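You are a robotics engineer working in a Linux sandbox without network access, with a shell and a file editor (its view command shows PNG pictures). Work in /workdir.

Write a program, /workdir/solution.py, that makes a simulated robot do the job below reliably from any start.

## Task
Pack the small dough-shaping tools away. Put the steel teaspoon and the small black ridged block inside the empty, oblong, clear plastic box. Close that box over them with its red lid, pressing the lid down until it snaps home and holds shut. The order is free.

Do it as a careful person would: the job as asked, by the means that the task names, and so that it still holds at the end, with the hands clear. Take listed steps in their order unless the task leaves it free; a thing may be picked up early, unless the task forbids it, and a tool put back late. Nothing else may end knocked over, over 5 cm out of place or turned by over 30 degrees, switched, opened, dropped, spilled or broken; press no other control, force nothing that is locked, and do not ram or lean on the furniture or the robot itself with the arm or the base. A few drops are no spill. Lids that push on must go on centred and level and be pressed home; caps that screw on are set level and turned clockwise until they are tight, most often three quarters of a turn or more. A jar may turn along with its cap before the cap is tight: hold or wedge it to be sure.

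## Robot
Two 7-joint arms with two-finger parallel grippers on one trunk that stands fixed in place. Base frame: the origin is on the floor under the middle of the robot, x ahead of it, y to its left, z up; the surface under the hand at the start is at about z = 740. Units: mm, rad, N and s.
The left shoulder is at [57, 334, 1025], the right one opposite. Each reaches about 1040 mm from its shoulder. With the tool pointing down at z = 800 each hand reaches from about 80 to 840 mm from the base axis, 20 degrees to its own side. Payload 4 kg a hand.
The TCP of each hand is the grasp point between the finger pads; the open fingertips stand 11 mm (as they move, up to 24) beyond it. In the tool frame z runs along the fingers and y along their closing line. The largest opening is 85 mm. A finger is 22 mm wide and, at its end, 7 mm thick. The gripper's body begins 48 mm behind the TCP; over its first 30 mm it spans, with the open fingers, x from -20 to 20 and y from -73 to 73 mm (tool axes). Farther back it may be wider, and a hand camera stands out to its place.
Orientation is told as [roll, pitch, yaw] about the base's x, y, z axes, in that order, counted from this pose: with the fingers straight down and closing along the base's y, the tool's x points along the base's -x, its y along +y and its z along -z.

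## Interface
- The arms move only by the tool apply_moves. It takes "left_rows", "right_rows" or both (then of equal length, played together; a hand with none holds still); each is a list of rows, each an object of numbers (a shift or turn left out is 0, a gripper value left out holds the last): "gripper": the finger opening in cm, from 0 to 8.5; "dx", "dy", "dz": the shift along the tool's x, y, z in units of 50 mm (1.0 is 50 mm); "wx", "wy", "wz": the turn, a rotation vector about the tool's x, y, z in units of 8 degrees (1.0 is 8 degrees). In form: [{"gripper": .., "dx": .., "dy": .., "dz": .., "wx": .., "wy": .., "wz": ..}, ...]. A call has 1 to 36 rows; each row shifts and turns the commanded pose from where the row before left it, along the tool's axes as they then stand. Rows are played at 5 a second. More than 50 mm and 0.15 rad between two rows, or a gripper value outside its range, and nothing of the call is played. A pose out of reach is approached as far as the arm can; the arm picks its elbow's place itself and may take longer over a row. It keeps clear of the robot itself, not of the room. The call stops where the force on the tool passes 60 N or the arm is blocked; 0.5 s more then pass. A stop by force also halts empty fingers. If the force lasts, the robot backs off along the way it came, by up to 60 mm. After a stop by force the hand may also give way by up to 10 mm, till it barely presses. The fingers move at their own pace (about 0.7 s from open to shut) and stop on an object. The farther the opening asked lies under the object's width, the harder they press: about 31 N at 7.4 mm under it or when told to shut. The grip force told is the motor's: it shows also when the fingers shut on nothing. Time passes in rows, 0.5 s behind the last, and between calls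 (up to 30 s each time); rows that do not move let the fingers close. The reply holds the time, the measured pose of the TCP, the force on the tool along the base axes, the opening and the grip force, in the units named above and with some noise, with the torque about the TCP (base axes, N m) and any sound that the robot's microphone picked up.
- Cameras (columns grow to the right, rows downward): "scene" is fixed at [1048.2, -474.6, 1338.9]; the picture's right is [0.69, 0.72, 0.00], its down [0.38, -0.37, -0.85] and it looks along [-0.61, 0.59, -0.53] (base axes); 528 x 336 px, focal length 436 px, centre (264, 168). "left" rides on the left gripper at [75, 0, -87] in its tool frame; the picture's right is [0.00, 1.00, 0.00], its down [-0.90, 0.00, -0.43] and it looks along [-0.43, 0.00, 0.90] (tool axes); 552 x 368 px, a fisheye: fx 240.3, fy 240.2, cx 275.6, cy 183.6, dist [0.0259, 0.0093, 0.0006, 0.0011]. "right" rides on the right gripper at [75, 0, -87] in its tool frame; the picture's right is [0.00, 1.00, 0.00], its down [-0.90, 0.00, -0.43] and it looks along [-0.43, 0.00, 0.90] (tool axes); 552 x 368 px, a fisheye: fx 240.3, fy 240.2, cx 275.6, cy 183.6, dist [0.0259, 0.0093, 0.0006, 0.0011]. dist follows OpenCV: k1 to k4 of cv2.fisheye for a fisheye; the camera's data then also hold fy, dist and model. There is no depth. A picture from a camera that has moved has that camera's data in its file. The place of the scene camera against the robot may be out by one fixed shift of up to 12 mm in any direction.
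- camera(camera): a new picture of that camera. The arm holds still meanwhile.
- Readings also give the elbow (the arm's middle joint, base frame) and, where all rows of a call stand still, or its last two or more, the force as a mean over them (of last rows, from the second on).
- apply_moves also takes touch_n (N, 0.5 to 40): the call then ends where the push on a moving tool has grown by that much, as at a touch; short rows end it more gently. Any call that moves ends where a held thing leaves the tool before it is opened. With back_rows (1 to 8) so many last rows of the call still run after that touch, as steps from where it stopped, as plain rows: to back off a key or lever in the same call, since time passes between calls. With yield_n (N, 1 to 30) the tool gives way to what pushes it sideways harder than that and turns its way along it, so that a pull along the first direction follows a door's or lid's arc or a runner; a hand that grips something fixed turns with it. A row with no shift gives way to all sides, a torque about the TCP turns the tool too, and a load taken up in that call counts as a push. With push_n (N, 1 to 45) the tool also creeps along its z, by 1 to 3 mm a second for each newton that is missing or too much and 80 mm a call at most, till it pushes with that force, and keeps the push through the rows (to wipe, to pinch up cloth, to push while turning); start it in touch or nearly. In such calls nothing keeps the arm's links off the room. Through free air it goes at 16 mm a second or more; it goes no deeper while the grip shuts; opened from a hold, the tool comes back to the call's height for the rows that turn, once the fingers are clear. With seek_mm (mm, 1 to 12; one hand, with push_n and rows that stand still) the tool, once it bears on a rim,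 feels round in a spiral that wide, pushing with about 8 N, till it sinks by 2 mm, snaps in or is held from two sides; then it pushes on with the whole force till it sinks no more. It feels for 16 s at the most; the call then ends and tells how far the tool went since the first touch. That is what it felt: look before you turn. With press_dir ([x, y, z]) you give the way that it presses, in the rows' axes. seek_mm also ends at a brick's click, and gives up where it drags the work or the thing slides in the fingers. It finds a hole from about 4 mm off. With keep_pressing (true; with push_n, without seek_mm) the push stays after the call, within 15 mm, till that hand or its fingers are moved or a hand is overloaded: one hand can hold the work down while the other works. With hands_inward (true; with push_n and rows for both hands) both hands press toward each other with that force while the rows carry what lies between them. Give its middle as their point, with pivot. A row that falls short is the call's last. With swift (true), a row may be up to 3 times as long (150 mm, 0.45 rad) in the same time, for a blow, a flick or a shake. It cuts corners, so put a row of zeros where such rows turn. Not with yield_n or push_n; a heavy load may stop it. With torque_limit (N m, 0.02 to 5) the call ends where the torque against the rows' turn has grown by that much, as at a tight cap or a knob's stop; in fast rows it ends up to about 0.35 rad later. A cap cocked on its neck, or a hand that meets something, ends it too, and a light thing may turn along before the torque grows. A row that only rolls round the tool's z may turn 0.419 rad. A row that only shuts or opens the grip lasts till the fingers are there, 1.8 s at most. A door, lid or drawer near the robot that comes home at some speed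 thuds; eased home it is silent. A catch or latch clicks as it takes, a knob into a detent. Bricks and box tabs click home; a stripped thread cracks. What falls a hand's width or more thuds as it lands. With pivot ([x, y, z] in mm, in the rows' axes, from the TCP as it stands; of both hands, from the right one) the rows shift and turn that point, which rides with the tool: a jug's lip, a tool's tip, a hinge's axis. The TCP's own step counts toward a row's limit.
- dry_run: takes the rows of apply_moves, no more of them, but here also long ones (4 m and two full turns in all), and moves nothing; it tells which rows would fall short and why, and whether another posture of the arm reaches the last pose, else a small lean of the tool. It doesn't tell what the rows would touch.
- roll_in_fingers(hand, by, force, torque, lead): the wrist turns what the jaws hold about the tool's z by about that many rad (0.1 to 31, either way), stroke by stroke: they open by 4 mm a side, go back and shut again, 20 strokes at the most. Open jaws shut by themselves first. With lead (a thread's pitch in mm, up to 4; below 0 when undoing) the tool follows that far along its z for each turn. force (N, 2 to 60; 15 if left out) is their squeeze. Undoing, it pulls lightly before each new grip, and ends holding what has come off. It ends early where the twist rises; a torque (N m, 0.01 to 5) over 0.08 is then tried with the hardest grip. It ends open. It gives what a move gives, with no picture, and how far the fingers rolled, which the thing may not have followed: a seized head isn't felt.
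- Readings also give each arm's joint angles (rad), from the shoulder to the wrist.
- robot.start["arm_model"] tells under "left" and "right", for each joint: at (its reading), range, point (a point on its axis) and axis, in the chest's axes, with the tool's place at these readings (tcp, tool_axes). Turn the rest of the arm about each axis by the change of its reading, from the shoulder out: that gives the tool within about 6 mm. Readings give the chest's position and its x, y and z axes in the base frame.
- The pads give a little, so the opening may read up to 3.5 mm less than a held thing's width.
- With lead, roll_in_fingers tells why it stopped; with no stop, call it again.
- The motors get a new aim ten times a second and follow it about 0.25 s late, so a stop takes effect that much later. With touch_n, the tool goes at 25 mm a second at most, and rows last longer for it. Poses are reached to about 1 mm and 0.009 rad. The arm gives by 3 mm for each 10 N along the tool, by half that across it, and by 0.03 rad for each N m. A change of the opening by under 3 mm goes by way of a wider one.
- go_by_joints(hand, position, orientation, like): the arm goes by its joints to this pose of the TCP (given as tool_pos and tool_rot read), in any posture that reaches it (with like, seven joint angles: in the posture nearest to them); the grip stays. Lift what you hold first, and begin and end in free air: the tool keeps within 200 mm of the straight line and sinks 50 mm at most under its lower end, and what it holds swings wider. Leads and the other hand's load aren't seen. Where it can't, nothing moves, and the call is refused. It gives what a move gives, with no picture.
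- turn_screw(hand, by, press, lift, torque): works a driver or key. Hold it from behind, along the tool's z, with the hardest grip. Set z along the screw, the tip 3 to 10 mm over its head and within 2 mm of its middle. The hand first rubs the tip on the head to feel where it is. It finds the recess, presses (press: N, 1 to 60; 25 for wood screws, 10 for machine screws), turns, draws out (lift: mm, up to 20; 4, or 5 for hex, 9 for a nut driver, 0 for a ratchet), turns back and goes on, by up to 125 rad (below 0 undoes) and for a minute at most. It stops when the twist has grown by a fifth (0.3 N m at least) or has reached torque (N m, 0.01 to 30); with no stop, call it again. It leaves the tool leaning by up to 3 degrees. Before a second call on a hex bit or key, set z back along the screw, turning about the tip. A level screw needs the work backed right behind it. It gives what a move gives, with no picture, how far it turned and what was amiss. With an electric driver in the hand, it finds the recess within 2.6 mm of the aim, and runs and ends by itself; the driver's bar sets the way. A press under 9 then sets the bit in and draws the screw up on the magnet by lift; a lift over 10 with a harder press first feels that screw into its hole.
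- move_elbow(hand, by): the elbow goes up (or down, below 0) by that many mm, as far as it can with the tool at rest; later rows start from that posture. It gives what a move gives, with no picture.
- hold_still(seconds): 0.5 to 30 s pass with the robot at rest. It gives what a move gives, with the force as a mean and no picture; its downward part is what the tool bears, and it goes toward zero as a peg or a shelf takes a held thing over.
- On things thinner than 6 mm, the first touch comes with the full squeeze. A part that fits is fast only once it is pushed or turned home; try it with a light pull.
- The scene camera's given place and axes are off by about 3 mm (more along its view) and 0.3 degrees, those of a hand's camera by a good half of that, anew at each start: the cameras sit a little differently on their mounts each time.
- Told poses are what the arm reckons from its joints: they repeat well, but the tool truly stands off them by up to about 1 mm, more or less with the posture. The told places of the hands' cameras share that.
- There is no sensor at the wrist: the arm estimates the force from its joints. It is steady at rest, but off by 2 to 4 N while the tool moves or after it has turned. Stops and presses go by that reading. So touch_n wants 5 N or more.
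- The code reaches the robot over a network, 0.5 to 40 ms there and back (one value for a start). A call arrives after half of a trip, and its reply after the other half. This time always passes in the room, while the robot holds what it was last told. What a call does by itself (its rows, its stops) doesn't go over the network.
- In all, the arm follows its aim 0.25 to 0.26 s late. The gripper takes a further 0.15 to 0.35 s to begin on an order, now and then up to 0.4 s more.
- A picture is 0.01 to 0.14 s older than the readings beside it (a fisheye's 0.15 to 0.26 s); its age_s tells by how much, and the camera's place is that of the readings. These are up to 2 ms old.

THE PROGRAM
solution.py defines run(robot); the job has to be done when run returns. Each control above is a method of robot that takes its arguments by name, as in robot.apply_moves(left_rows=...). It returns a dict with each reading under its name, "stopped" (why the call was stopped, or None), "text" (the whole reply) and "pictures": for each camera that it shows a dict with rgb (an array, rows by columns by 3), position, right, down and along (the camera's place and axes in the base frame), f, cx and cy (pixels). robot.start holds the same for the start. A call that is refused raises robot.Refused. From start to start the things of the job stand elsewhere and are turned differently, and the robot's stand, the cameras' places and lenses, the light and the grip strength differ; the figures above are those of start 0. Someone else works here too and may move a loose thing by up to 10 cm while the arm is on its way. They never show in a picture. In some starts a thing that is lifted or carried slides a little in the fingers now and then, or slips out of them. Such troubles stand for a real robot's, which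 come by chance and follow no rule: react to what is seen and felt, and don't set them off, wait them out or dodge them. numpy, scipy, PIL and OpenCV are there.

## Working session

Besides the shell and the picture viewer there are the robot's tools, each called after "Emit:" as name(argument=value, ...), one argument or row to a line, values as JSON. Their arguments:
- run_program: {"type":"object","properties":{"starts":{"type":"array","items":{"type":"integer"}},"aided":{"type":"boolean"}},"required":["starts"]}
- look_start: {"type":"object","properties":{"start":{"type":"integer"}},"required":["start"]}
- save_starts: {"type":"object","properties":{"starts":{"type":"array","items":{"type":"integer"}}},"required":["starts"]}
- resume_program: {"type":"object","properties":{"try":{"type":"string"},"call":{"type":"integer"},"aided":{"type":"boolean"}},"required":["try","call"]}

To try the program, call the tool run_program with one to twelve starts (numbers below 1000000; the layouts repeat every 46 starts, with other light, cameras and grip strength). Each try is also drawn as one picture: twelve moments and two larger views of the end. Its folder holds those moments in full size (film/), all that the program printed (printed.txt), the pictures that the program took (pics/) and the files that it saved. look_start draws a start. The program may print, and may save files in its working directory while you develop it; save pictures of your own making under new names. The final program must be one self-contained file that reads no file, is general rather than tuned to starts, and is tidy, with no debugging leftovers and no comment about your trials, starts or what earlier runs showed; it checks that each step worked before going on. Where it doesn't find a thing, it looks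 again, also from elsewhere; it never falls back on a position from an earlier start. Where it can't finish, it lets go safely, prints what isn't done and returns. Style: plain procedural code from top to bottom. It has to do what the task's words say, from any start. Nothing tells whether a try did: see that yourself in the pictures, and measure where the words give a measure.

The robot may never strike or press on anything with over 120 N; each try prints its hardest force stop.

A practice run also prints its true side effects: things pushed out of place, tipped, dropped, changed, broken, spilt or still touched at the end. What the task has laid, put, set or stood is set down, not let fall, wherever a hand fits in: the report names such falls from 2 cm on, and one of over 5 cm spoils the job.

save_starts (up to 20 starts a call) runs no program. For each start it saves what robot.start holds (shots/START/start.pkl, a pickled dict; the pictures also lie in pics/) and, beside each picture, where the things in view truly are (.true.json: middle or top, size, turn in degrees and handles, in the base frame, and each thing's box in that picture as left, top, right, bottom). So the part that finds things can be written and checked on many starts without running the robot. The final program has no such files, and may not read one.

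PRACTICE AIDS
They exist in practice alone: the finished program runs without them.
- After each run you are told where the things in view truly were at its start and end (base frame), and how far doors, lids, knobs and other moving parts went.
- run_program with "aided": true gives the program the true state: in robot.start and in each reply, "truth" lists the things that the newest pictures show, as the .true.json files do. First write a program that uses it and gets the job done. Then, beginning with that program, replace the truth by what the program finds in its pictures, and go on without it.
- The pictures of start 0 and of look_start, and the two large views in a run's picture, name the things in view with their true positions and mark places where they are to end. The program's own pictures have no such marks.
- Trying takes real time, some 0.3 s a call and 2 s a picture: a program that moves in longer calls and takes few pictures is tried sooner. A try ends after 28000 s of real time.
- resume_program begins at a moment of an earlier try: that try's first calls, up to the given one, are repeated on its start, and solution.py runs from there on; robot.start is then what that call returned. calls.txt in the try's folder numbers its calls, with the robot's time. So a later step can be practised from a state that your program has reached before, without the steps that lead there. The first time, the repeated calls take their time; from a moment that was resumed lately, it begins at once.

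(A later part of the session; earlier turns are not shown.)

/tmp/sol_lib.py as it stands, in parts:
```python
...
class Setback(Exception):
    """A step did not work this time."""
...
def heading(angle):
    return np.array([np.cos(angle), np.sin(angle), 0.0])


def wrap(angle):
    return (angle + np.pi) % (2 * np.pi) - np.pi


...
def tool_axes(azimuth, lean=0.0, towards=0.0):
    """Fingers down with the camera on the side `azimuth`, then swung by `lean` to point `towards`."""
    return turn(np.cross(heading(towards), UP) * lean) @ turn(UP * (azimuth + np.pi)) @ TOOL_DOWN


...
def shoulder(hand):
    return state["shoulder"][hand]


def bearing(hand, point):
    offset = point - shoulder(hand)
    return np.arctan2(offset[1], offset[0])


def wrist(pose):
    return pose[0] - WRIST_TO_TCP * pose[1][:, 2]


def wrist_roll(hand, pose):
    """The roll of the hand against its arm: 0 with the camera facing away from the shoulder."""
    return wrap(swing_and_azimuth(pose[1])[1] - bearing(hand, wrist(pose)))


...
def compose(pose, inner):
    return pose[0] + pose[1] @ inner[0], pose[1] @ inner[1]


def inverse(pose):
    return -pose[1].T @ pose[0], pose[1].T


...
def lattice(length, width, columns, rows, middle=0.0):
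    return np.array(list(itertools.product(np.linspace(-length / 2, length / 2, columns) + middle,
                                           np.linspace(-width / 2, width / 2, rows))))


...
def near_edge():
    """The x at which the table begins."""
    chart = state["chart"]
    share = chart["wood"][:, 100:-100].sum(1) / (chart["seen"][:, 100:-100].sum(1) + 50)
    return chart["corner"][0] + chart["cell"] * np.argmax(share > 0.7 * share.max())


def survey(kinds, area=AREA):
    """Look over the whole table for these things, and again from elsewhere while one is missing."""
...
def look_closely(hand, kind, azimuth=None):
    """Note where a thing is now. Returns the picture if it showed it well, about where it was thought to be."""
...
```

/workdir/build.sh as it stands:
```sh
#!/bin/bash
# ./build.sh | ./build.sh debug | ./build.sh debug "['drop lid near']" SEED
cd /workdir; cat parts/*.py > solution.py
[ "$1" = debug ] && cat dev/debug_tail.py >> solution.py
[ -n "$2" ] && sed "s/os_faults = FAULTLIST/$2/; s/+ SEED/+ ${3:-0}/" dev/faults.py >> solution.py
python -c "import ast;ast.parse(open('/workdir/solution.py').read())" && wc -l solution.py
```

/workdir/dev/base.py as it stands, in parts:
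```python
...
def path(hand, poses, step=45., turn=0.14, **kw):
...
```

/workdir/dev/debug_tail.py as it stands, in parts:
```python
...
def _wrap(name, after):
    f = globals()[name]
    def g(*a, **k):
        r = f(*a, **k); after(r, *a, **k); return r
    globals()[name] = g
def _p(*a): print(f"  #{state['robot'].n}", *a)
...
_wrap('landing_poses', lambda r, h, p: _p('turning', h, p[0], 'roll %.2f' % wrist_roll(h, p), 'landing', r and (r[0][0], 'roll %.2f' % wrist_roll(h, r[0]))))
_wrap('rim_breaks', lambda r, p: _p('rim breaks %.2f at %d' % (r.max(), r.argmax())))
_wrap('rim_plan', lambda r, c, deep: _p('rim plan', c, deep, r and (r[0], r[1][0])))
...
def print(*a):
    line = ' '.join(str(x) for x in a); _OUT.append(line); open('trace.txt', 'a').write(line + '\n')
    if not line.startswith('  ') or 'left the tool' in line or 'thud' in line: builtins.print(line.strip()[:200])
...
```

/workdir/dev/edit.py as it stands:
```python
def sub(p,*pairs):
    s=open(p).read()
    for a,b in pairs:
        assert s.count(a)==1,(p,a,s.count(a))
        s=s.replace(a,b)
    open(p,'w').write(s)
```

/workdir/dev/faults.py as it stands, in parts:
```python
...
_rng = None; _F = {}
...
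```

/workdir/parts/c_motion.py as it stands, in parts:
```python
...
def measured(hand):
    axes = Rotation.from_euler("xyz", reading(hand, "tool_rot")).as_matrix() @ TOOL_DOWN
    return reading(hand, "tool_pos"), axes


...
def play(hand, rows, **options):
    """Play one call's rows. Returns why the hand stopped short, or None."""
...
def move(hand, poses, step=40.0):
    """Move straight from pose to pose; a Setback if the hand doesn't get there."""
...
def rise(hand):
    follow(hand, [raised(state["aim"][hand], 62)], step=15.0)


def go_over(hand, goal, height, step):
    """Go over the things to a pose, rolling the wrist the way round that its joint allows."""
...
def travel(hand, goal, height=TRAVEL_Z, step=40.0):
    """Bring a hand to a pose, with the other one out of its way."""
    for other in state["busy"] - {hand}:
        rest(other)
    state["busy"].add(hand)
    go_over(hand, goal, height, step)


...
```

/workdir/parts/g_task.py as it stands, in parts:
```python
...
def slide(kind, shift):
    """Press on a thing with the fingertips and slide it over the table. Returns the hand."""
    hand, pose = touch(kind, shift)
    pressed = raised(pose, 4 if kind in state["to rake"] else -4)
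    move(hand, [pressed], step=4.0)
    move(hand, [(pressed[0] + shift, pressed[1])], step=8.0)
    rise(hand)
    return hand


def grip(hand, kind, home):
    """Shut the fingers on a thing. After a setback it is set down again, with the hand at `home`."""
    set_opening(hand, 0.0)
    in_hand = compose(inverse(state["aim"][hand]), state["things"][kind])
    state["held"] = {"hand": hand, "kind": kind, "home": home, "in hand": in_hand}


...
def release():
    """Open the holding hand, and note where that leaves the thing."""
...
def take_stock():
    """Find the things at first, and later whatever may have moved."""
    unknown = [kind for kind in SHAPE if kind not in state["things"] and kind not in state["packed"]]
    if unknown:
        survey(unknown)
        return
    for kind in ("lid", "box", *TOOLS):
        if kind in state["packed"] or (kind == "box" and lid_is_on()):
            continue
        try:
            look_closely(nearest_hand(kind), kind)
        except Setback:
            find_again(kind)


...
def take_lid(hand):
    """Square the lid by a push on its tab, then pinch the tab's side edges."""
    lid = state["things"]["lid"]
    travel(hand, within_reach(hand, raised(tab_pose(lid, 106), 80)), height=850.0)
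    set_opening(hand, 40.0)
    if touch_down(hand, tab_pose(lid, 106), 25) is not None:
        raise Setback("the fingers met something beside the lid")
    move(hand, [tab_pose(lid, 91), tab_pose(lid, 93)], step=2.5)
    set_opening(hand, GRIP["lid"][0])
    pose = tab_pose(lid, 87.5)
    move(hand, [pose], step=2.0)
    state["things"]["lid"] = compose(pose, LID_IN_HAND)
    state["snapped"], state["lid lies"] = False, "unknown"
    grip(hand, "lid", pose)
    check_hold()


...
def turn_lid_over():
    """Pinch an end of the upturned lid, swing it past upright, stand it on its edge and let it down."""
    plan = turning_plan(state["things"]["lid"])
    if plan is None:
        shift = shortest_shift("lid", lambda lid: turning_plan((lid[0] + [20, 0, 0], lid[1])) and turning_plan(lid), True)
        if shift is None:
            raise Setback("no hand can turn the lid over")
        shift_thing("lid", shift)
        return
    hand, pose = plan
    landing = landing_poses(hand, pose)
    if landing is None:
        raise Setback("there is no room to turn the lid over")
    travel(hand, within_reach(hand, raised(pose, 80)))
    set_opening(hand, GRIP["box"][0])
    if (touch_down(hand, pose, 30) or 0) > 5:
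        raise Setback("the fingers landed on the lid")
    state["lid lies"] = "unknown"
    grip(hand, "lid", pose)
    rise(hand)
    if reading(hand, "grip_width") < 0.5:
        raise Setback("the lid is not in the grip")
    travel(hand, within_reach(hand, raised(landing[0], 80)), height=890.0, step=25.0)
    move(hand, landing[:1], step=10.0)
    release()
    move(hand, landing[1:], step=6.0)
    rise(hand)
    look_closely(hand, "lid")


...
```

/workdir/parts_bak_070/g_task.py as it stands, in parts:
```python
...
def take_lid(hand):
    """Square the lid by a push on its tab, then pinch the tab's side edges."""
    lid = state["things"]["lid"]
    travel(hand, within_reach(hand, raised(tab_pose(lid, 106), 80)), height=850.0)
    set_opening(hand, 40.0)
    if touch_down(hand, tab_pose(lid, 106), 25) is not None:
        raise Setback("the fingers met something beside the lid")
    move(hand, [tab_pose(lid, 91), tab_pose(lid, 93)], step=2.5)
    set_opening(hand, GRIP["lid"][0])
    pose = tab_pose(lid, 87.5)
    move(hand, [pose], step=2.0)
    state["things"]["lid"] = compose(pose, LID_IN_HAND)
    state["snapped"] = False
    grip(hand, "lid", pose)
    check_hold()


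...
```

Emit:
resume_program(
  try="runs/072_start175",
  call=229,
  aided=true,
)

```text
start 175: the program ran to its end; ended at 425 s after 3 calls; force stops 0; side effects: none; picture: runs/073_start175/film.png
truly, at the start (base frame, mm): teaspoon middle [758.0, 296.0, 747.0], turned -141.0 degrees; food box top [915.0, -37.0, 744.0], turned -3.0 degrees; small ridged block middle [648.0, 244.0, 746.0], turned -173.0 degrees; food box middle [915.0, -37.0, 770.0], turned -3.0 degrees; lid middle [730.0, -220.0, 753.0], turned -90.0 degrees
truly, at the end (base frame, mm): teaspoon middle [705.0, 68.0, 751.0], turned 177.0 degrees; food box top [706.0, 67.0, 744.0], turned -3.0 degrees; small ridged block middle [708.0, 54.0, 756.0], turned -169.0 degrees; food box middle [706.0, 67.0, 770.0], turned -3.0 degrees
clock: 423.3
left_tool_pos: [479.9, 379.7, 1000.3]
left_tool_rot: [0.0, 0.002, -3.138]
left_contact_force: [-0.7, -0.9, -0.4]
left_moment: [0.17, -0.17, 0.19]
left_grip_width: 85.1
left_grasp_force: 0.1
left_joint angles: [-0.581, 0.387, -0.651, 1.614, 0.246, 1.222, -0.12]
left_elbow: [185.9, 421.1, 1416.1]
right_tool_pos: [769.1, -305.8, 1260.9]
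right_tool_rot: [-1.716, 0.417, 2.066]
right_contact_force: [-1.1, -0.4, 0.3]
right_moment: [0.16, 0.11, 0.11]
right_grip_width: 0.0
right_grasp_force: 17.0
right_joint angles: [-0.986, 0.951, -1.367, 1.609, 1.127, -0.326, -1.33]
right_elbow: [238.0, -617.9, 1273.9]
right joints allow a turn about the tool's z of: [5.061, -4.887]
chest position: [-0.2, 0.1, 1024.7]
chest axes: [[1.0, 0.0, 0.0], [0.0, 1.0, 0.0], [0.0, 0.0, 1.0]]
hardest press of base, trunk or arm so far: 79 N
stops so far: 4
424.0 [769.3, -306.0, 1260.6] [-1.715, 0.419, 2.066] [-1.0, -0.4, 0.4] 0.0 None
424.7 [769.3, -306.0, 1260.6] [-1.715, 0.419, 2.066] [-1.1, -0.2, 0.5] 0.0 None
425.4 [769.3, -306.0, 1260.7] [-1.715, 0.419, 2.066] [-1.1, -0.2, 0.5] 0.0 None
```

```bash
cd /workdir && python - <<'E'
# does a lasting offset show in earlier debug runs? compare view distance to the target (should be 210 or 300 along the sight)
import json,glob,numpy as np
from scipy.spatial.transform import Rotation as R
print(len(glob.glob('runs/*/log.json')))
E
grep -n "def travel" -A8 parts/c_motion.py; grep -c "" parts/*.py; grep -h "left the tool" runs/0[2-6]*/trace.txt | grep -v While | grep -v injected | cut -c1-150 | head -50
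```

```text
197
112:def travel(hand, goal, height=TRAVEL_Z, step=40.0):
113-    """Bring a hand to a pose, with the other one out of its way."""
114-    for other in state["busy"] - {hand}:
115-        rest(other)
116-    state["busy"].add(hand)
117-    go_over(hand, goal, height, step)
118-
119-
120-def view_pose(hand, target, distance, azimuth, sight):
parts/a_head.py:53
parts/b_geom.py:98
parts/c_motion.py:133
parts/d_vision.py:320
parts/e_look.py:137
parts/f_plan.py:326
parts/g_task.py:449
      #36 t=88.9 left stop=row 3 (left hand): the held thing left the tool [] F=[-0.7, -3.0, -1.1] w=0.0
      #57 t=120.9 left stop=row 4 (left hand): the held thing left the tool [] F=[-0.8, -2.3, 1.4] w=0.0
      #23 t=56.2 left stop=row 10 (left hand): the held thing left the tool [] F=[1.1, -0.3, -0.9] w=0.0
      #44 t=88.8 left stop=row 13 (left hand): the held thing left the tool [] F=[0.2, -0.6, -0.6] w=0.0
      #40 t=76.8 left stop=row 5 (left hand): the held thing left the tool [] F=[2.5, 0.2, -3.0] w=0.0
      #24 t=51.9 right stop=row 3 (right hand): the held thing left the tool [] F=[0.4, 0.2, 0.3] w=0.0
      #76 t=129.8 left stop=row 4 (left hand): the held thing left the tool [] F=[1.3, -1.1, 0.2] w=0.0
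      #107 t=210.6 left stop=row 3 (left hand): the held thing left the tool [] F=[-0.3, -1.5, -1.3] w=0.0
      #104 t=175.6 left stop=row 8 (left hand): the held thing left the tool [] F=[2.9, 1.2, -1.1] w=0.0
      #46 t=81.3 left stop=row 3 (left hand): the held thing left the tool [] F=[0.8, -1.0, 0.2] w=0.0
      #28 t=68.3 left stop=row 18 (left hand): the held thing left the tool [] F=[0.0, 0.9, -1.0] w=0.0
      #48 t=100.0 left stop=row 5 (left hand): the held thing left the tool [] F=[1.1, 0.1, -0.2] w=0.0
      #104 t=181.9 left stop=row 4 (left hand): the held thing left the tool [] F=[1.6, 0.7, 1.5] w=0.0
      #123 t=213.0 left stop=row 11 (left hand): the held thing left the tool [] F=[0.3, 1.4, -0.4] w=0.0
      #47 t=99.3 left stop=row 5 (left hand): the held thing left the tool [] F=[-1.9, -0.7, -0.1] w=0.0
      #23 t=55.4 left stop=row 1 (left hand): the held thing left the tool [] F=[0.5, 0.8, -0.6] w=0.0
      #71 t=125.3 left stop=row 3 (left hand): the held thing left the tool [] F=[-0.2, -0.6, 0.9] w=0.0
      #90 t=153.7 left stop=row 7 (left hand): the held thing left the tool [] F=[-0.4, -0.2, -0.7] w=0.0
      #150 t=254.2 left stop=row 4 (left hand): the held thing left the tool [] F=[-0.4, 0.1, 0.1] w=0.0
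      #42 t=84.6 left stop=row 5 (left hand): the held thing left the tool [] F=[-0.3, 1.2, -0.4] w=0.0
      #22 t=53.3 left stop=row 5 (left hand): the held thing left the tool [] F=[-2.8, 1.1, -1.6] w=0.0
      #41 t=211.2 left stop=row 1 (left hand): the held thing left the tool [] F=[1.5, 1.3, -1.3] w=0.0
      #92 t=172.8 left stop=row 3 (left hand): the held thing left the tool [] F=[1.0, -0.3, -0.4] w=0.0
      #140 t=251.3 right stop=row 7 (right hand): the held thing left the tool [] F=[-1.8, 2.2, 0.9] w=0.0
      #130 t=237.4 right stop=row 8 (right hand): the held thing left the tool [] F=[-0.2, 0.7, 0.2] w=0.0
      #65 t=119.7 left stop=row 18 (left hand): the held thing left the tool ['heard: thud'] F=[-0.4, -0.2, -0.9] w=0.0
      #43 t=83.4 left stop=row 7 (left hand): the held thing left the tool [] F=[-0.9, -1.2, 0.9] w=0.0
      #138 t=238.0 left stop=row 7 (left hand): the held thing left the tool [] F=[-0.5, 1.1, 0.6] w=0.0
      #24 t=54.5 right stop=row 3 (right hand): the held thing left the tool [] F=[0.2, -1.0, 0.3] w=0.0
      #185 t=322.8 right stop=row 8 (right hand): the held thing left the tool [] F=[-0.4, 0.2, -0.3] w=0.0
      #210 t=370.5 right stop=row 7 (right hand): the held thing left the tool [] F=[1.9, -0.3, 1.7] w=0.0
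      #23 t=51.5 left stop=row 7 (left hand): the held thing left the tool [] F=[0.4, 0.2, 2.7] w=0.0
      #44 t=82.8 left stop=row 2 (left hand): the held thing left the tool [] F=[-0.9, 1.6, 0.6] w=0.0
      #67 t=414.1 left stop=row 7 (left hand): the held thing left the tool [] F=[-1.7, -2.2, -0.1] w=0.0
      #37 t=76.0 left stop=row 9 (left hand): the held thing left the tool [] F=[1.1, -1.2, -0.2] w=0.0
      #56 t=108.0 left stop=row 11 (left hand): the held thing left the tool [] F=[-3.4, 0.3, 1.0] w=0.0
      #59 t=118.7 left stop=row 5 (left hand): the held thing left the tool [] F=[-0.2, -1.6, -1.2] w=0.0
      #35 t=80.8 left stop=row 5 (left hand): the held thing left the tool [] F=[-0.1, 0.7, 0.5] w=0.0
      #123 t=220.4 right stop=row 10 (right hand): the held thing left the tool [] F=[0.3, 0.2, -1.2] w=0.0
      #53 t=100.7 left stop=row 11 (left hand): the held thing left the tool [] F=[-1.5, 0.7, 0.5] w=0.0
      #40 t=81.6 left stop=row 5 (left hand): the held thing left the tool [] F=[-0.7, -0.1, -1.3] w=0.0
      #89 t=163.5 right stop=row 14 (right hand): the held thing left the tool [] F=[0.3, 0.1, -0.7] w=0.0
      #116 t=212.6 right stop=row 7 (right hand): the held thing left the tool [] F=[-0.8, -0.6, -1.2] w=0.0
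      #96 t=182.4 right stop=row 9 (right hand): the held thing left the tool [] F=[-0.1, 1.3, -1.2] w=0.0
      #23 t=57.4 left stop=row 15 (left hand): the held thing left the tool [] F=[-1.8, -0.6, 0.0] w=0.0
      #91 t=167.1 left stop=row 10 (left hand): the held thing left the tool [] F=[-0.5, -2.1, 1.2] w=0.0
      #38 t=176.6 left stop=row 5 (left hand): the held thing left the tool [] F=[-0.1, -0.6, 0.9] w=0.0
      #221 t=446.1 left stop=row 5 (left hand): the held thing left the tool [] F=[-0.3, 0.5, 2.0] w=0.0
      #34 t=68.2 left stop=row 5 (left hand): the held thing left the tool [] F=[-0.2, -0.6, 1.0] w=0.0
      #86 t=148.4 left stop=row 13 (left hand): the held thing left the tool [] F=[1.2, 0.8, 2.0] w=0.0
```

```bash
cd /workdir && cat > /tmp/e.py <<'E'
import sys; sys.path.insert(0,'dev')
from edit import sub
sub('parts/c_motion.py',
('''    state["busy"].add(hand)
    go_over(hand, goal, height, step)
''','''    state["busy"].add(hand)
    go_over(hand, goal, height, step)
    shift, spin = compose(inverse(goal), measured(hand))
    if np.linalg.norm(shift) > 4 or Rotation.from_matrix(spin).magnitude() > 0.025:
        # Rows count from the commanded pose, which a sudden stop may leave off the one read at the time.
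        play(hand, [{}, {}])
        state["aim"][hand] = measured(hand)
        move(hand, [goal], step)
'''))
sub('parts/g_task.py',
('''    state["snapped"], state["lid lies"] = False, "unknown"
''','''    state["snapped"] = False
'''),
('''        survey(unknown)
        return
    for kind in''','''        survey(unknown)
        return
    if "lid home" in state:
        state["lid lies"] = "unknown"
    for kind in'''),
('''    state["lid lies"] = "unknown"
    grip(hand, "lid", pose)
    rise(hand)
''','''    grip(hand, "lid", pose)
    rise(hand)
'''),
('''    rise(hand)
    look_closely(hand, "lid")

''','''    rise(hand)
    state["lid lies"] = "unknown"
    look_closely(hand, "lid")

'''))
sub('dev/debug_tail.py',("_wrap('rim_breaks'","""def _dev(r, hand, goal, *a):
    s, q = compose(inverse(goal), measured(hand)); s, q = np.linalg.norm(s), Rotation.from_matrix(q).magnitude()
    open('dev.txt', 'a').write(f"{state['robot'].n} {s:.2f} {q:.4f}\\n")
    if s > 4 or q > 0.025: _p('OFF AIM %.1f %.3f' % (s, q))
_wrap('go_over', _dev)
_wrap('rim_breaks'"""))
open('dev/faults.py','a').write('''
_past2 = look_past_lid
def look_past_lid(hand, direction):
    if _F['left'] and _F['name'] == 'upturn lid':
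        _F['left'] -= 1
        box = state['things']['box']; home = compose(state['held']['home'], LID_IN_HAND)[0]
        side = np.sign(wrist_roll(hand, state['aim'][hand]))
        for _ in range(300):
            towards = _rng.uniform(-0.8, 0.8)
            middle = np.array([near_edge() + _rng.uniform(120, 200), _rng.uniform(-300, 400), 905.])
            axes = tool_axes(towards + side * np.pi / 2, np.radians(122), towards)
            pose = middle - axes @ LID_IN_HAND[0], axes
            under = pose[0] + lattice(500, 240, 20, 9, -150) @ np.array([heading(towards), heading(towards + np.pi/2)])
            if (gap('box', box, middle) > 150 and gap('box', box, under).min() > 0 and 420 < np.linalg.norm(wrist(pose) - shoulder(hand)) < 650
                    and abs(wrap(towards - bearing(hand, wrist(pose)))) < 0.7): break
        else: print('FAULT no place'); return _past2(hand, direction)
        print(f"FAULT #{state['robot'].n} upturn at {middle} towards {towards:.2f}")
        travel(hand, pose, height=930.0, step=25.0)
        release(); play(hand, [{}] * 3)
        travel(hand, (np.r_[pose[0][:2] - 80 * heading(towards)[:2], 950], tool_axes(towards)), height=950.0)
        raise Setback('injected upturn')
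    return _past2(hand, direction)
''')
E
python /tmp/e.py && ./build.sh debug "['upturn lid']" 1
```

```text
1670 solution.py
```

Emit:
run_program(
  starts=[221,222,223,225,226,227,228,229,230,231,232,233],
  aided=true,
)

```text
start 221: the program ran to its end; ended at 468 s after 264 calls; force stops 0; side effects: none; picture: runs/074_start221/film.png
truly, at the start (base frame, mm): teaspoon middle [758.0, 296.0, 747.0], turned -141.0 degrees; food box top [915.0, -37.0, 744.0], turned -3.0 degrees; small ridged block middle [648.0, 244.0, 746.0], turned -173.0 degrees; food box middle [915.0, -37.0, 770.0], turned -3.0 degrees; lid middle [730.0, -220.0, 753.0], turned -90.0 degrees
truly, at the end (base frame, mm): teaspoon middle [642.0, 48.0, 757.0], turned 177.0 degrees; food box top [642.0, 48.0, 744.0], turned -2.0 degrees; small ridged block middle [647.0, 47.0, 750.0], turned 177.0 degrees; food box middle [642.0, 48.0, 770.0], turned -2.0 degrees; lid middle [648.0, -155.0, 753.0], turned -174.0 degrees
While putting the spoon and the block in the box: the box is not where it was
FAULT #102 upturn at [ 725.  -244.1  905. ] towards 0.51
While shutting the box: injected upturn
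While shutting the box: the right hand stopped short: stopped in row 8 (right hand): the arm was blocked (upper arm on something outside); the commanded pose is now the measured one
#131 t=255.9 right stop=row 17 (right hand): the held thing left the tool [] F=[-2.6, -1.2, 0.1] w=0.0
While setting the lid down: the right hand stopped short: stopped in row 17 (right hand): the held thing left the tool; the commanded pose is now the measured one
While shutting the box: no hand can bring the lid to the box
While shutting the box: no hand can bring the lid to the box
While shutting the box: no hand can bring the lid to the box
While shutting the box: no hand can bring the lid to the box
While shutting the box: no hand can bring the lid to the box
While shutting the box: no hand can bring the lid to the box
While shutting the box: no hand can bring the lid to the box
While shutting the box: no hand can bring the lid to the box
Not done: shutting the box; sliding the box back
END clock 467.6 calls 264 cpu 47

start 222: the program ran to its end; ended at 348 s after 185 calls; force stops 0; side effects: none; picture: runs/074_start222/film.png
truly, at the start (base frame, mm): teaspoon middle [767.0, 409.0, 747.0], turned -10.0 degrees; food box top [709.0, 75.0, 744.0], turned -65.0 degrees; small ridged block middle [845.0, 298.0, 746.0], turned 25.0 degrees; food box middle [709.0, 75.0, 770.0], turned -65.0 degrees; lid middle [730.0, -220.0, 753.0], turned -90.0 degrees
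truly, at the end (base frame, mm): teaspoon middle [715.0, 68.0, 751.0], turned -68.0 degrees; food box top [713.0, 67.0, 744.0], turned -65.0 degrees; small ridged block middle [691.0, 68.0, 750.0], turned 115.0 degrees; food box middle [713.0, 67.0, 770.0], turned -65.0 degrees; lid middle [713.0, 67.0, 799.0], turned -65.0 degrees
FAULT #94 upturn at [706.8 361.7 905. ] towards -0.21
While shutting the box: injected upturn
While shutting the box: the left hand stopped short: out of reach
END clock 347.7 calls 185 cpu 35

start 223: the program ran to its end; ended at 484 s after 279 calls; force stops 0; side effects: none; picture: runs/074_start223/film.png
truly, at the start (base frame, mm): teaspoon middle [901.0, 142.0, 747.0], turned 3.0 degrees; food box top [772.0, 26.0, 744.0], turned 148.0 degrees; small ridged block middle [775.0, 465.0, 746.0], turned 29.0 degrees; food box middle [772.0, 26.0, 770.0], turned 148.0 degrees; lid middle [780.0, -220.0, 753.0], turned -90.0 degrees
truly, at the end (base frame, mm): teaspoon middle [761.0, 24.0, 751.0], turned -32.0 degrees; food box top [764.0, 28.0, 744.0], turned 148.0 degrees; small ridged block middle [768.0, 36.0, 758.0], turned -30.0 degrees; food box middle [764.0, 28.0, 770.0], turned 148.0 degrees
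#35 t=76.6 left stop=row 17 (left hand): the held thing left the tool [] F=[-0.7, -0.7, -0.1] w=0.0
While putting the spoon and the block in the box: the left hand stopped short: stopped in row 17 (left hand): the held thing left the tool; the commanded pose is now the measured one
#141 t=243.2 left stop=row 5 (left hand): the held thing left the tool [] F=[-0.2, 0.7, 0.0] w=0.0
While putting the spoon and the block in the box: the spoon is not in the grip, which reads 0.0 mm
FAULT #201 upturn at [ 728.1 -296.4  905. ] towards 0.60
While shutting the box: the right hand stopped short: stopped in row 18 (right hand): the arm was blocked; the commanded pose is now the measured one
END clock 484.2 calls 279 cpu 47

start 225: the program ran to its end; ended at 487 s after 271 calls; force stops 0; side effects: none; picture: runs/074_start225/film.png
truly, at the start (base frame, mm): teaspoon middle [766.0, 233.0, 747.0], turned 20.0 degrees; food box top [688.0, 19.0, 744.0], turned 139.0 degrees; small ridged block middle [998.0, 37.0, 746.0], turned -172.0 degrees; food box middle [688.0, 19.0, 770.0], turned 139.0 degrees
truly, at the end (base frame, mm): teaspoon middle [689.0, 6.0, 751.0], turned -28.0 degrees; food box top [689.0, 6.0, 744.0], turned 146.0 degrees; food box middle [689.0, 6.0, 770.0], turned 146.0 degrees; lid middle [689.0, 6.0, 799.0], turned -33.0 degrees
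While putting the spoon and the block in the box: the spoon is not in the grip, which reads 0.0 mm
FAULT #114 upturn at [ 777.2 -277.7  905. ] towards 0.40
While shutting the box: injected upturn
While shutting the box: the right hand stopped short: stopped in row 19 (right hand): the arm was blocked (upper arm on something outside); the commanded pose is now the measured one
While setting the lid down: the right hand stopped short: stopped in row 1 (right hand): the arm was blocked (upper arm on something outside); the commanded pose is now the measured one
END clock 486.9 calls 271 cpu 43

start 226: the program ran to its end; ended at 336 s after 182 calls; force stops 0; side effects: none; picture: runs/074_start226/film.png
truly, at the start (base frame, mm): teaspoon middle [700.0, 436.0, 747.0], turned -129.0 degrees; food box top [627.0, 187.0, 744.0], turned 30.0 degrees; small ridged block middle [854.0, 216.0, 746.0], turned 69.0 degrees; food box middle [627.0, 187.0, 770.0], turned 30.0 degrees; lid middle [730.0, -220.0, 753.0], turned -90.0 degrees
truly, at the end (base frame, mm): teaspoon middle [635.0, 190.0, 757.0], turned -150.0 degrees; food box top [635.0, 191.0, 744.0], turned 30.0 degrees; small ridged block middle [646.0, 185.0, 750.0], turned 30.0 degrees; food box middle [635.0, 191.0, 770.0], turned 30.0 degrees; lid middle [635.0, 191.0, 799.0], turned 30.0 degrees
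While putting the spoon and the block in the box: the spoon is not in the grip, which reads 0.0 mm
FAULT #87 upturn at [ 721.5 -196.9  905. ] towards 0.05
#88 t=167.6 right stop=row 10 (right hand): the held thing left the tool ['heard: thud'] F=[-2.2, -1.3, 0.8] w=0.0
While shutting the box: the right hand stopped short: stopped in row 10 (right hand): the held thing left the tool; the commanded pose is now the measured one
#123 t=235.3 right stop=row 4 (right hand): the held thing left the tool [] F=[-0.8, 0.2, 1.0] w=0.0
While shutting the box: the right hand stopped short: stopped in row 4 (right hand): the held thing left the tool; the commanded pose is now the measured one
END clock 335.8 calls 182 cpu 36

start 227: the program ran to its end; ended at 380 s after 211 calls; force stops 0; side effects: none; picture: runs/074_start227/film.png
truly, at the start (base frame, mm): teaspoon middle [684.0, 369.0, 747.0], turned 38.0 degrees; food box top [687.0, 29.0, 744.0], turned 71.0 degrees; small ridged block middle [703.0, 158.0, 746.0], turned 6.0 degrees; food box middle [687.0, 29.0, 770.0], turned 71.0 degrees; lid middle [680.0, -220.0, 753.0], turned -90.0 degrees
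truly, at the end (base frame, mm): teaspoon middle [689.0, 40.0, 760.0], turned -107.0 degrees; food box top [689.0, 41.0, 744.0], turned 72.0 degrees; food box middle [689.0, 41.0, 770.0], turned 72.0 degrees; lid middle [689.0, 41.0, 799.0], turned 72.0 degrees
While putting the spoon and the block in the box: the spoon is not in the grip, which reads 0.0 mm
FAULT #88 upturn at [ 637.3 -292.3  905. ] towards -0.14
#89 t=171.2 right stop=row 9 (right hand): the held thing left the tool [] F=[-1.1, 0.8, -0.6] w=0.0
While shutting the box: the right hand stopped short: stopped in row 9 (right hand): the held thing left the tool; the commanded pose is now the measured one
While shutting the box: the lid does not sit on the box
END clock 380.3 calls 211 cpu 41

start 228: the program ran to its end; ended at 386 s after 200 calls; force stops 0; side effects: none; picture: runs/074_start228/film.png
truly, at the start (base frame, mm): teaspoon middle [707.0, 112.0, 747.0], turned 179.0 degrees; food box top [737.0, -58.0, 744.0], turned 44.0 degrees; small ridged block middle [871.0, 238.0, 746.0], turned -167.0 degrees; food box middle [737.0, -58.0, 770.0], turned 44.0 degrees; lid middle [730.0, -270.0, 753.0], turned -90.0 degrees
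truly, at the end (base frame, mm): teaspoon middle [742.0, -54.0, 751.0], turned -137.0 degrees; food box top [741.0, -52.0, 744.0], turned 43.0 degrees; small ridged block middle [732.0, -43.0, 756.0], turned -148.0 degrees; food box middle [741.0, -52.0, 770.0], turned 43.0 degrees; lid middle [741.0, -52.0, 799.0], turned 43.0 degrees
FAULT #83 upturn at [679.5 155.3 905. ] towards 0.61
While shutting the box: the right hand stopped short: out of reach
END clock 385.9 calls 200 cpu 39

start 229: the program ran to its end; ended at 373 s after 193 calls; force stops 0; side effects: none; picture: runs/074_start229/film.png
truly, at the start (base frame, mm): teaspoon middle [772.0, 443.0, 747.0], turned -46.0 degrees; food box top [930.0, 80.0, 744.0], turned -28.0 degrees; small ridged block middle [778.0, 283.0, 746.0], turned -140.0 degrees; food box middle [930.0, 80.0, 770.0], turned -28.0 degrees; lid middle [730.0, -170.0, 753.0], turned -90.0 degrees
truly, at the end (base frame, mm): food box middle [923.0, 84.0, 770.0], turned -29.0 degrees
FAULT #96 upturn at [681.7 365.  905. ] towards 0.37
While shutting the box: injected upturn
END clock 372.7 calls 193 cpu 39

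start 230: the program ran to its end; ended at 655 s after 474 calls; force stops 0; side effects: food box/cap on the floor; food box/cap was dropped, not set down; picture: runs/074_start230/film.png
truly, at the start (base frame, mm): teaspoon middle [714.0, 323.0, 747.0], turned -166.0 degrees; food box top [695.0, 55.0, 744.0], turned 147.0 degrees; small ridged block middle [591.0, 205.0, 746.0], turned 74.0 degrees; food box middle [695.0, 55.0, 770.0], turned 147.0 degrees; lid middle [680.0, -220.0, 753.0], turned -90.0 degrees
truly, at the end (base frame, mm): teaspoon middle [698.0, 56.0, 757.0], turned 146.0 degrees; food box top [697.0, 54.0, 744.0], turned 147.0 degrees; small ridged block middle [701.0, 52.0, 750.0], turned 141.0 degrees; food box middle [697.0, 54.0, 770.0], turned 147.0 degrees
FAULT #69 upturn at [ 626.2 -168.7  905. ] towards 0.71
While shutting the box: injected upturn
While shutting the box: the right hand stopped short: stopped in row 5 (right hand): the arm was blocked (upper arm on something outside); the commanded pose is now the measured one
#98 t=202.4 right stop=row 20 (right hand): the held thing left the tool ['heard: thud'] F=[0.2, 1.4, -0.6] w=0.0
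While setting the lid down: the right hand stopped short: stopped in row 20 (right hand): the held thing left the tool; the commanded pose is now the measured one
While shutting the box: can't find the lid
While shutting the box: can't find the lid
While shutting the box: can't find the lid
While shutting the box: can't find the lid
While shutting the box: can't find the lid
While shutting the box: can't find the lid
While shutting the box: can't find the lid
While shutting the box: can't find the lid
Not done: shutting the box; sliding the box back
END clock 655.4 calls 474 cpu 71

start 231: the program ran to its end; ended at 391 s after 206 calls; force stops 0; side effects: none; picture: runs/074_start231/film.png
truly, at the start (base frame, mm): teaspoon middle [728.0, 209.0, 747.0], turned 90.0 degrees; food box top [623.0, 20.0, 744.0], turned -101.0 degrees; small ridged block middle [630.0, 249.0, 746.0], turned -102.0 degrees; food box middle [623.0, 20.0, 770.0], turned -101.0 degrees
truly, at the end (base frame, mm): food box top [627.0, 23.0, 744.0], turned -102.0 degrees; food box middle [627.0, 23.0, 770.0], turned -102.0 degrees; lid middle [627.0, 23.0, 799.0], turned 78.0 degrees
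FAULT #69 upturn at [ 730.6 -264.1  905. ] towards 0.38
While shutting the box: injected upturn
#95 t=186.0 right stop=row 4 (right hand): the held thing left the tool [] F=[0.5, -1.9, -0.8] w=0.0
While shutting the box: the right hand stopped short: stopped in row 4 (right hand): the held thing left the tool; the commanded pose is now the measured one
While shutting the box: the right hand stopped short: stopped in row 8 (right hand): the arm was blocked (upper arm on something outside); the commanded pose is now the measured one
END clock 391.1 calls 206 cpu 36

start 232: the program ran to its end; ended at 210 s after 110 calls; force stops 0; side effects: none; picture: runs/074_start232/film.png
truly, at the start (base frame, mm): teaspoon middle [796.0, 145.0, 747.0], turned -128.0 degrees; food box top [620.0, -25.0, 744.0], turned 106.0 degrees; small ridged block middle [871.0, -193.0, 746.0], turned -80.0 degrees; food box middle [620.0, -25.0, 770.0], turned 106.0 degrees; lid middle [730.0, -270.0, 753.0], turned -90.0 degrees
truly, at the end (base frame, mm): teaspoon middle [622.0, -18.0, 759.0], turned 107.0 degrees; food box top [620.0, -20.0, 744.0], turned 106.0 degrees; small ridged block middle [631.0, -17.0, 750.0], turned -73.0 degrees; food box middle [620.0, -20.0, 770.0], turned 106.0 degrees; lid middle [620.0, -20.0, 799.0], turned 106.0 degrees
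FAULT no place
END clock 209.8 calls 110 cpu 29

start 233: the program ran to its end; ended at 618 s after 344 calls; force stops 0; side effects: none; picture: runs/074_start233/film.png
truly, at the start (base frame, mm): teaspoon middle [965.0, 156.0, 747.0], turned 156.0 degrees; food box top [803.0, 85.0, 744.0], turned -66.0 degrees; small ridged block middle [929.0, -10.0, 746.0], turned -98.0 degrees; food box middle [803.0, 85.0, 770.0], turned -66.0 degrees
truly, at the end (base frame, mm): teaspoon middle [666.0, 22.0, 751.0], turned 111.0 degrees; food box top [668.0, 23.0, 744.0], turned -67.0 degrees; small ridged block middle [689.0, 24.0, 750.0], turned -67.0 degrees; food box middle [668.0, 23.0, 770.0], turned -67.0 degrees; lid middle [846.0, -206.0, 753.0], turned -75.0 degrees; small piece of dough middle [1081.0, 50.0, 749.0]; steel tray middle [1125.0, -195.0, 761.0], turned -91.0 degrees
While putting the spoon and the block in the box: the block is out of sight
FAULT #152 upturn at [ 733.6 -298.   905. ] towards 0.06
#154 t=293.9 right stop= ['heard: thud'] F=[1.8, 4.0, -2.6] w=60.0
While shutting the box: injected upturn
#179 t=347.6 right stop=row 5 (right hand): the held thing left the tool ['heard: thud'] F=[-0.9, 0.9, 1.7] w=0.0
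While shutting the box: the right hand stopped short: stopped in row 5 (right hand): the held thing left the tool; the commanded pose is now the measured one
#218 t=407.5 right stop=row 12 (right hand): the held thing left the tool ['heard: thud'] F=[1.2, 0.7, 1.1] w=0.0
While shutting the box: the right hand stopped short: stopped in row 12 (right hand): the held thing left the tool; the commanded pose is now the measured one
#241 t=453.0 left stop=row 5 (left hand): the held thing left the tool [] F=[0.4, 0.9, -1.2] w=0.0
While shutting the box: the lid is not in the grip
While shutting the box: the left hand stopped short: out of reach
While shutting the box: the left hand stopped short: out of reach
While shutting the box: the left hand stopped short: out of reach
While shutting the box: the left hand stopped short: out of reach
While shutting the box: the left hand stopped short: out of reach
While shutting the box: the left hand stopped short: out of reach
Not done: shutting the box; sliding the box back
While drawing the hands back: the left hand stopped short: out of reach
While drawing the hands back: the left hand stopped short: out of reach
While drawing the hands back: the left hand stopped short: out of reach
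While drawing the hands back: the left hand stopped short: out of reach
While drawing the hands back: the left hand stopped short: out of reach
While drawing the hands back: the left hand stopped short: out of reach
While drawing the hands back: the left hand stopped short: out of reach
While drawing the hands back: the left hand stopped short: out of reach
While drawing the hands back: the left hand stopped short: out of reach
While drawing the hands back: the left hand stopped short: out of reach
END clock 618.1 calls 344 cpu 50
```

```bash
cd /workdir; for s in 221 222 225 229 230 231 233; do echo "== $s"; sed -n '/FAULT/,$p' runs/074_start$s/trace.txt | grep -v "spot box\|MEASURE\|TOUCH\|in hand" | cut -c1-175 | head -24; done; cat runs/074_*/dev.txt | python -c "
import sys,numpy as np
a=np.loadtxt(sys.stdin); print(len(a), np.percentile(a[:,1],[50,90,99,100]), np.percentile(a[:,2],[50,90,99,100]))"; grep -H "OFF AIM" runs/074_*/trace.txt
```

```text
== 221
FAULT #102 upturn at [ 725.  -244.1  905. ] towards 0.51
  #104 released [array([ 671.7, -164.4,  901.5])]
While shutting the box: injected upturn
  #109 spot lid at [ 694.2 -267.4  753. ] yaw 111 err [-0.8  0.6] -179.5 truez 748.0 tilt 180
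  #117 touch_down None z 775.5 w 0.0
  #121 spot lid at [ 693.2 -268.4  753. ] yaw 111 err [-1.8 -0.4] -179.7 truez 748.0 tilt 180
  #121 LID LIES upturned
  #121 turning right [ 642.9 -197.8  768.2] roll 0.25 landing (array([ 750.2, -330.2,  794.2]), 'roll -2.11')
  #125 touch_down None z 769.9 w 35.2
  #126 grip right lid 3.6
      #129 t=251.5 right stop=row 8 (right hand): the arm was blocked (upper arm on something outside) [] F=[3.3, 6.9, 11.8] w=3.6
While shutting the box: the right hand stopped short: stopped in row 8 (right hand): the arm was blocked (upper arm on something outside); the commanded pose is now the measur
      #130 t=252.1 right stop=row 1 (right hand): the arm was blocked (upper arm on something outside) [] F=[0.4, 2.9, 6.5] w=3.6
      #131 t=255.9 right stop=row 17 (right hand): the held thing left the tool [] F=[-2.6, -1.2, 0.1] w=0.0
While setting the lid down: the right hand stopped short: stopped in row 17 (right hand): the held thing left the tool; the commanded pose is now the measured one
  #132 released [array([ 689.3, -253.4,  856.6])]
  #135 spot lid at [ 645.3 -154.7  753. ] yaw -174 err [-1.7  1.3] -0.2 truez 753.0 tilt 3
  #143 touch_down -0.33635208501675606 z 782.4 w 0.0
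  #147 spot lid at [ 645.6 -156.1  753. ] yaw -174 err [-1.4 -0.1] -0.2 truez 753.0 tilt 3
  #147 LID LIES top up
  #147 rearrange ['lid'] ('box', array([-60., -15.,   0.]))
  #150 rearrange ['lid'] ('box', array([-60., -15.,   0.]))
  #154 touch_down None z 799.0 w 35.2
  #156 grip left box 7.1
== 222
FAULT #94 upturn at [706.8 361.7 905. ] towards -0.21
  #96 released [array([719. , 455.5, 899.5])]
While shutting the box: injected upturn
  #101 spot lid at [669.1 367.  753. ] yaw 66 err [3.1 6. ] 179.8 truez 748.0 tilt 180
While shutting the box: the left hand stopped short: out of reach
  #109 spot lid at [669.6 367.  753. ] yaw -115 err [3.6 6. ] -0.6 truez 748.0 tilt 180
  #115 touch_down None z 771.3 w 0.0
  #119 spot lid at [669.9 367.  753. ] yaw 65 err [3.9 6. ] 179.5 truez 748.0 tilt 180
  #119 LID LIES upturned
  #119 turning left [615.8 299.4 768.2] roll -0.66 landing (array([702.3, 444.6, 794.2]), 'roll 2.32')
  #123 touch_down -1.114834098078859 z 767.1 w 34.7
  #124 grip left lid 3.2
  #128 released [array([701.7, 444.3, 793.5])]
  #133 spot lid at [671.2 360.6 753. ] yaw 67 err [1.2 3.6] 0.2 truez 753.0 tilt 3
  #137 touch_down -1.6363520850167106 z 781.1 w 0.0
  #141 spot lid at [671.6 360.6 753. ] yaw 67 err [1.6 3.6] 0.2 truez 753.0 tilt 3
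  #141 LID LIES top up
  #147 spot lid at [672.1 355.5 753. ] yaw 67 err [ 2.1 -1.5] 0.0 truez 753.0 tilt 3
  #149 spot lid at [667.  359.7 753. ] yaw 67 err [-3.   2.7] 0.1 truez 753.0 tilt 3
  #153 touch_down None z 767.4 w 40.5
  #157 grip left lid 49.9
  #168 touch_down -4.813375190963825 z 807.4 w 49.9
  #169 released [array([671.4, 152.7, 806.5])]
  #174 spot lid at [714.8  70.6 801. ] yaw -64 err [2.8 2.6] 0.5 truez 801.0 tilt 0
== 225
FAULT #114 upturn at [ 777.2 -277.7  905. ] towards 0.40
  #116 released [array([ 732.6, -193.5,  900. ])]
While shutting the box: injected upturn
  #121 spot lid at [ 743. -307.  753.] yaw 102 err [-1.  1.] -179.2 truez 748.0 tilt 180
  #129 touch_down None z 773.5 w 0.0
  #133 spot lid at [ 743.7 -309.1  753. ] yaw 102 err [-0.3 -1.1] -179.4 truez 748.0 tilt 180
  #133 LID LIES upturned
  #133 turning right [ 706.  -231.1  768.2] roll 0.07 landing (array([ 800.7, -340.9,  794.2]), 'roll -2.12')
  #137 touch_down None z 767.8 w 34.9
  #138 grip right lid 3.5
      #140 t=269.4 right stop=row 19 (right hand): the arm was blocked (upper arm on something outside) [] F=[-1.6, -1.8, -11.7] w=3.5
While shutting the box: the right hand stopped short: stopped in row 19 (right hand): the arm was blocked (upper arm on something outside); the commanded pose is now the measu
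      #141 t=270.3 right stop=row 1 (right hand): the arm was blocked (upper arm on something outside) [] F=[-0.8, 0.0, -8.9] w=3.5
      #142 t=271.2 right stop=row 1 (right hand): the arm was blocked (upper arm on something outside) [] F=[-1.0, 0.5, -9.4] w=3.5
While setting the lid down: the right hand stopped short: stopped in row 1 (right hand): the arm was blocked (upper arm on something outside); the commanded pose is now the me
      #143 t=272.5 right stop=row 1 (right hand): the arm was blocked (upper arm on something outside) [] F=[3.6, 6.9, 6.9] w=9.0
  #143 released [array([ 786. , -276.8,  943.9])]
  #144 OFF AIM 11.7 0.019
  #148 spot lid at [ 696.9 -130.7  753. ] yaw -87 err [-2.1  0.3] 0.7 truez 748.0 tilt 180
  #150 OFF AIM 13.8 0.011
  #153 rearrange ['lid'] ('box', array([ 60., -15.,   0.]))
  #155 rearrange ['lid'] ('box', array([ 60., -15.,   0.]))
  #159 touch_down None z 800.6 w 35.5
  #161 grip left box 10.9
== 229
FAULT #96 upturn at [681.7 365.  905. ] towards 0.37
  #98 released [array([639.5, 448.8, 900.4])]
While shutting the box: injected upturn
  #105 spot lid at [641.1 345.5 753. ] yaw -80 err [-1.9  1.5] -0.4 truez 748.0 tilt 180
  #111 touch_down None z 773.2 w 0.0
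  #115 spot lid at [640.5 345.9 753. ] yaw -80 err [-2.5  1.9] -0.4 truez 748.0 tilt 180
  #115 LID LIES upturned
  #115 turning left [605.6 425.2 768.2] roll 0.01 landing (array([649.2, 309.2, 794.2]), 'roll 2.07')
  #119 touch_down None z 767.8 w 35.4
  #120 grip left lid 3.7
  #125 released [array([649.2, 307.2, 793.4])]
  #130 spot lid at [713.1 374.  753. ] yaw 55 err [-0.9  2. ] 0.2 truez 753.0 tilt 3
  #134 touch_down -0.6363520850167106 z 782.1 w 0.0
  #138 spot lid at [712.5 373.7 753. ] yaw 55 err [-1.5  0.7] 0.1 truez 753.0 tilt 3
  #138 LID LIES top up
  #144 spot lid at [716.6 373.7 753. ] yaw 55 err [2.6 0.7] -0.0 truez 753.0 tilt 3
  #146 spot lid at [712.5 370.3 753. ] yaw 55 err [-1.5 -2.7] 0.1 truez 753.0 tilt 3
  #150 touch_down None z 768.9 w 40.5
  #154 grip left lid 50.0
  #165 touch_down -3.9234505847387027 z 808.3 w 50.0
  #166 released [array([663.6, 181.6, 808.3])]
  #171 spot lid at [744.3 139.2 801. ] yaw -29 err [-1.7  2.2] -0.3 truez 801.0 tilt 0
  #175 touch_down -1.8446347606377458 z 829.6 w 0.0
  #175 touch lid left lean 4
== 230
FAULT #69 upturn at [ 626.2 -168.7  905. ] towards 0.71
  #71 released [array([ 558. , -102.1,  900.4])]
While shutting the box: injected upturn
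  #76 spot lid at [ 603.9 -207.1  753. ] yaw -61 err [ 0.9 -0.1] -0.2 truez 748.0 tilt 180
  #84 touch_down None z 774.1 w 0.0
  #88 spot lid at [ 603.4 -207.   753. ] yaw 119 err [ 0.4 -0. ] 180.0 truez 748.0 tilt 180
  #88 LID LIES upturned
  #88 turning right [ 544.1 -143.8  768.2] roll 0.26 landing (array([ 690.4, -268.8,  794.2]), 'roll -2.20')
  #92 touch_down None z 768.1 w 35.6
  #93 grip right lid 3.6
      #96 t=196.5 right stop=row 5 (right hand): the arm was blocked (upper arm on something outside) [] F=[-0.8, -2.4, -2.7] w=3.6
While shutting the box: the right hand stopped short: stopped in row 5 (right hand): the arm was blocked (upper arm on something outside); the commanded pose is now the measur
      #98 t=202.4 right stop=row 20 (right hand): the held thing left the tool ['heard: thud'] F=[0.2, 1.4, -0.6] w=0.0
While setting the lid down: the right hand stopped short: stopped in row 20 (right hand): the held thing left the tool; the commanded pose is now the measured one
  #99 released [array([ 581. , -174.3,  873.1])]
  #102 spot lid None (true [661.0, -182.0, 902.0])
  #104 spot lid None (true [661.0, -182.0, 902.0])
  #106 spot lid None (true [661.0, -182.0, 902.0])
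While shutting the box: can't find the lid
  #148 spot lid None (true [661.0, -182.0, 902.0])
  #150 spot lid None (true [661.0, -182.0, 902.0])
  #152 spot lid None (true [661.0, -182.0, 902.0])
  #177 OFF AIM 4.5 0.011
While shutting the box: can't find the lid
== 231
FAULT #69 upturn at [ 730.6 -264.1  905. ] towards 0.38
  #71 released [array([ 688.3, -180. ,  898.3])]
While shutting the box: injected upturn
  #76 spot lid at [ 706.4 -290.6  753. ] yaw -80 err [1.4 0.4] -0.1 truez 748.0 tilt 180
  #84 touch_down None z 772.5 w 0.0
  #88 spot lid at [ 705.9 -290.7  753. ] yaw 100 err [0.9 0.3] -179.9 truez 748.0 tilt 180
  #88 LID LIES upturned
  #88 turning right [ 670.2 -211.7  768.2] roll -0.04 landing (array([ 762.9, -352.5,  794.2]), 'roll -2.08')
  #92 touch_down None z 767.1 w 35.7
  #93 grip right lid 3.6
      #95 t=186.0 right stop=row 4 (right hand): the held thing left the tool [] F=[0.5, -1.9, -0.8] w=0.0
While shutting the box: the right hand stopped short: stopped in row 4 (right hand): the held thing left the tool; the commanded pose is now the measured one
  #96 released [array([ 670.7, -213. ,  887.9])]
  #99 spot lid at [ 704.5 -290.5  753. ] yaw 101 err [1.5 0.5] 179.8 truez 748.0 tilt 180
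  #104 OFF AIM 4.2 0.007
  #109 touch_down None z 773.5 w 0.0
  #113 spot lid at [ 704.7 -290.2  753. ] yaw 101 err [1.7 0.8] 179.8 truez 748.0 tilt 180
  #113 LID LIES upturned
  #113 turning right [ 668.1 -211.6  768.2] roll -0.02 landing (array([ 761.7, -352. ,  794.2]), 'roll -2.08')
  #117 touch_down None z 768.7 w 35.7
  #118 grip right lid 3.6
      #121 t=233.4 right stop=row 8 (right hand): the arm was blocked (upper arm on something outside) [] F=[-3.2, -0.6, 3.3] w=0.0
While shutting the box: the right hand stopped short: stopped in row 8 (right hand): the arm was blocked (upper arm on something outside); the commanded pose is now the measur
  #122 released [array([ 763.8, -332.7,  821.8])]
== 233
FAULT #152 upturn at [ 733.6 -298.   905. ] towards 0.06
      #154 t=293.9 right stop= ['heard: thud'] F=[1.8, 4.0, -2.6] w=60.0
  #154 released [array([ 718.4, -205. ,  899.9])]
While shutting the box: injected upturn
  #159 spot lid at [ 692.2 -320.5  753. ] yaw 81 err [-3.8  1.5] -179.9 truez 748.0 tilt 180
  #167 touch_down None z 773.3 w 0.0
  #171 spot lid at [ 691.2 -319.9  753. ] yaw -99 err [-4.8  2.1] -0.3 truez 748.0 tilt 180
  #171 LID LIES upturned
  #171 turning right [ 656.7 -399.4  768.2] roll -0.10 landing (array([ 640. , -223.2,  794.2]), 'roll -2.28')
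  #175 touch_down None z 767.7 w 34.7
  #176 grip right lid 6.4
      #179 t=347.6 right stop=row 5 (right hand): the held thing left the tool ['heard: thud'] F=[-0.9, 0.9, 1.7] w=0.0
While shutting the box: the right hand stopped short: stopped in row 5 (right hand): the held thing left the tool; the commanded pose is now the measured one
  #180 released [array([ 639. , -222.8,  874.3])]
  #183 spot lid None (true [840.0, -265.0, 748.0])
  #185 spot lid None (true [840.0, -265.0, 748.0])
  #187 spot lid None (true [840.0, -265.0, 748.0])
  #200 survey lid at [ 838.6 -263.   753. ] yaw 72 err [-1.4  2. ] -1.2 truez 748.0 tilt 180
  #200 edge 552.0
  #207 touch_down None z 776.2 w 0.0
  #211 spot lid at [ 836.7 -263.5  753. ] yaw -108 err [-3.3  1.5] 179.4 truez 748.0 tilt 180
  #211 LID LIES upturned
  #211 turning right [ 791.1 -337.2  768.2] roll -0.47 landing (array([ 755.5, -196.8,  794.2]), 'roll -2.37')
  #215 touch_down None z 767.7 w 35.2
996 [ 1.3     2.55    3.9355 13.78  ] [0.0053   0.0092   0.012805 0.0189  ]
runs/074_start221/trace.txt:  #209 OFF AIM 4.0 0.008
runs/074_start223/trace.txt:  #37 OFF AIM 4.4 0.004
runs/074_start223/trace.txt:  #41 OFF AIM 4.5 0.009
runs/074_start225/trace.txt:  #144 OFF AIM 11.7 0.019
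runs/074_start225/trace.txt:  #150 OFF AIM 13.8 0.011
runs/074_start227/trace.txt:  #197 OFF AIM 4.6 0.012
runs/074_start230/trace.txt:  #177 OFF AIM 4.5 0.011
runs/074_start230/trace.txt:  #262 OFF AIM 4.1 0.014
runs/074_start230/trace.txt:  #417 OFF AIM 4.2 0.009
runs/074_start231/trace.txt:  #104 OFF AIM 4.2 0.007
```

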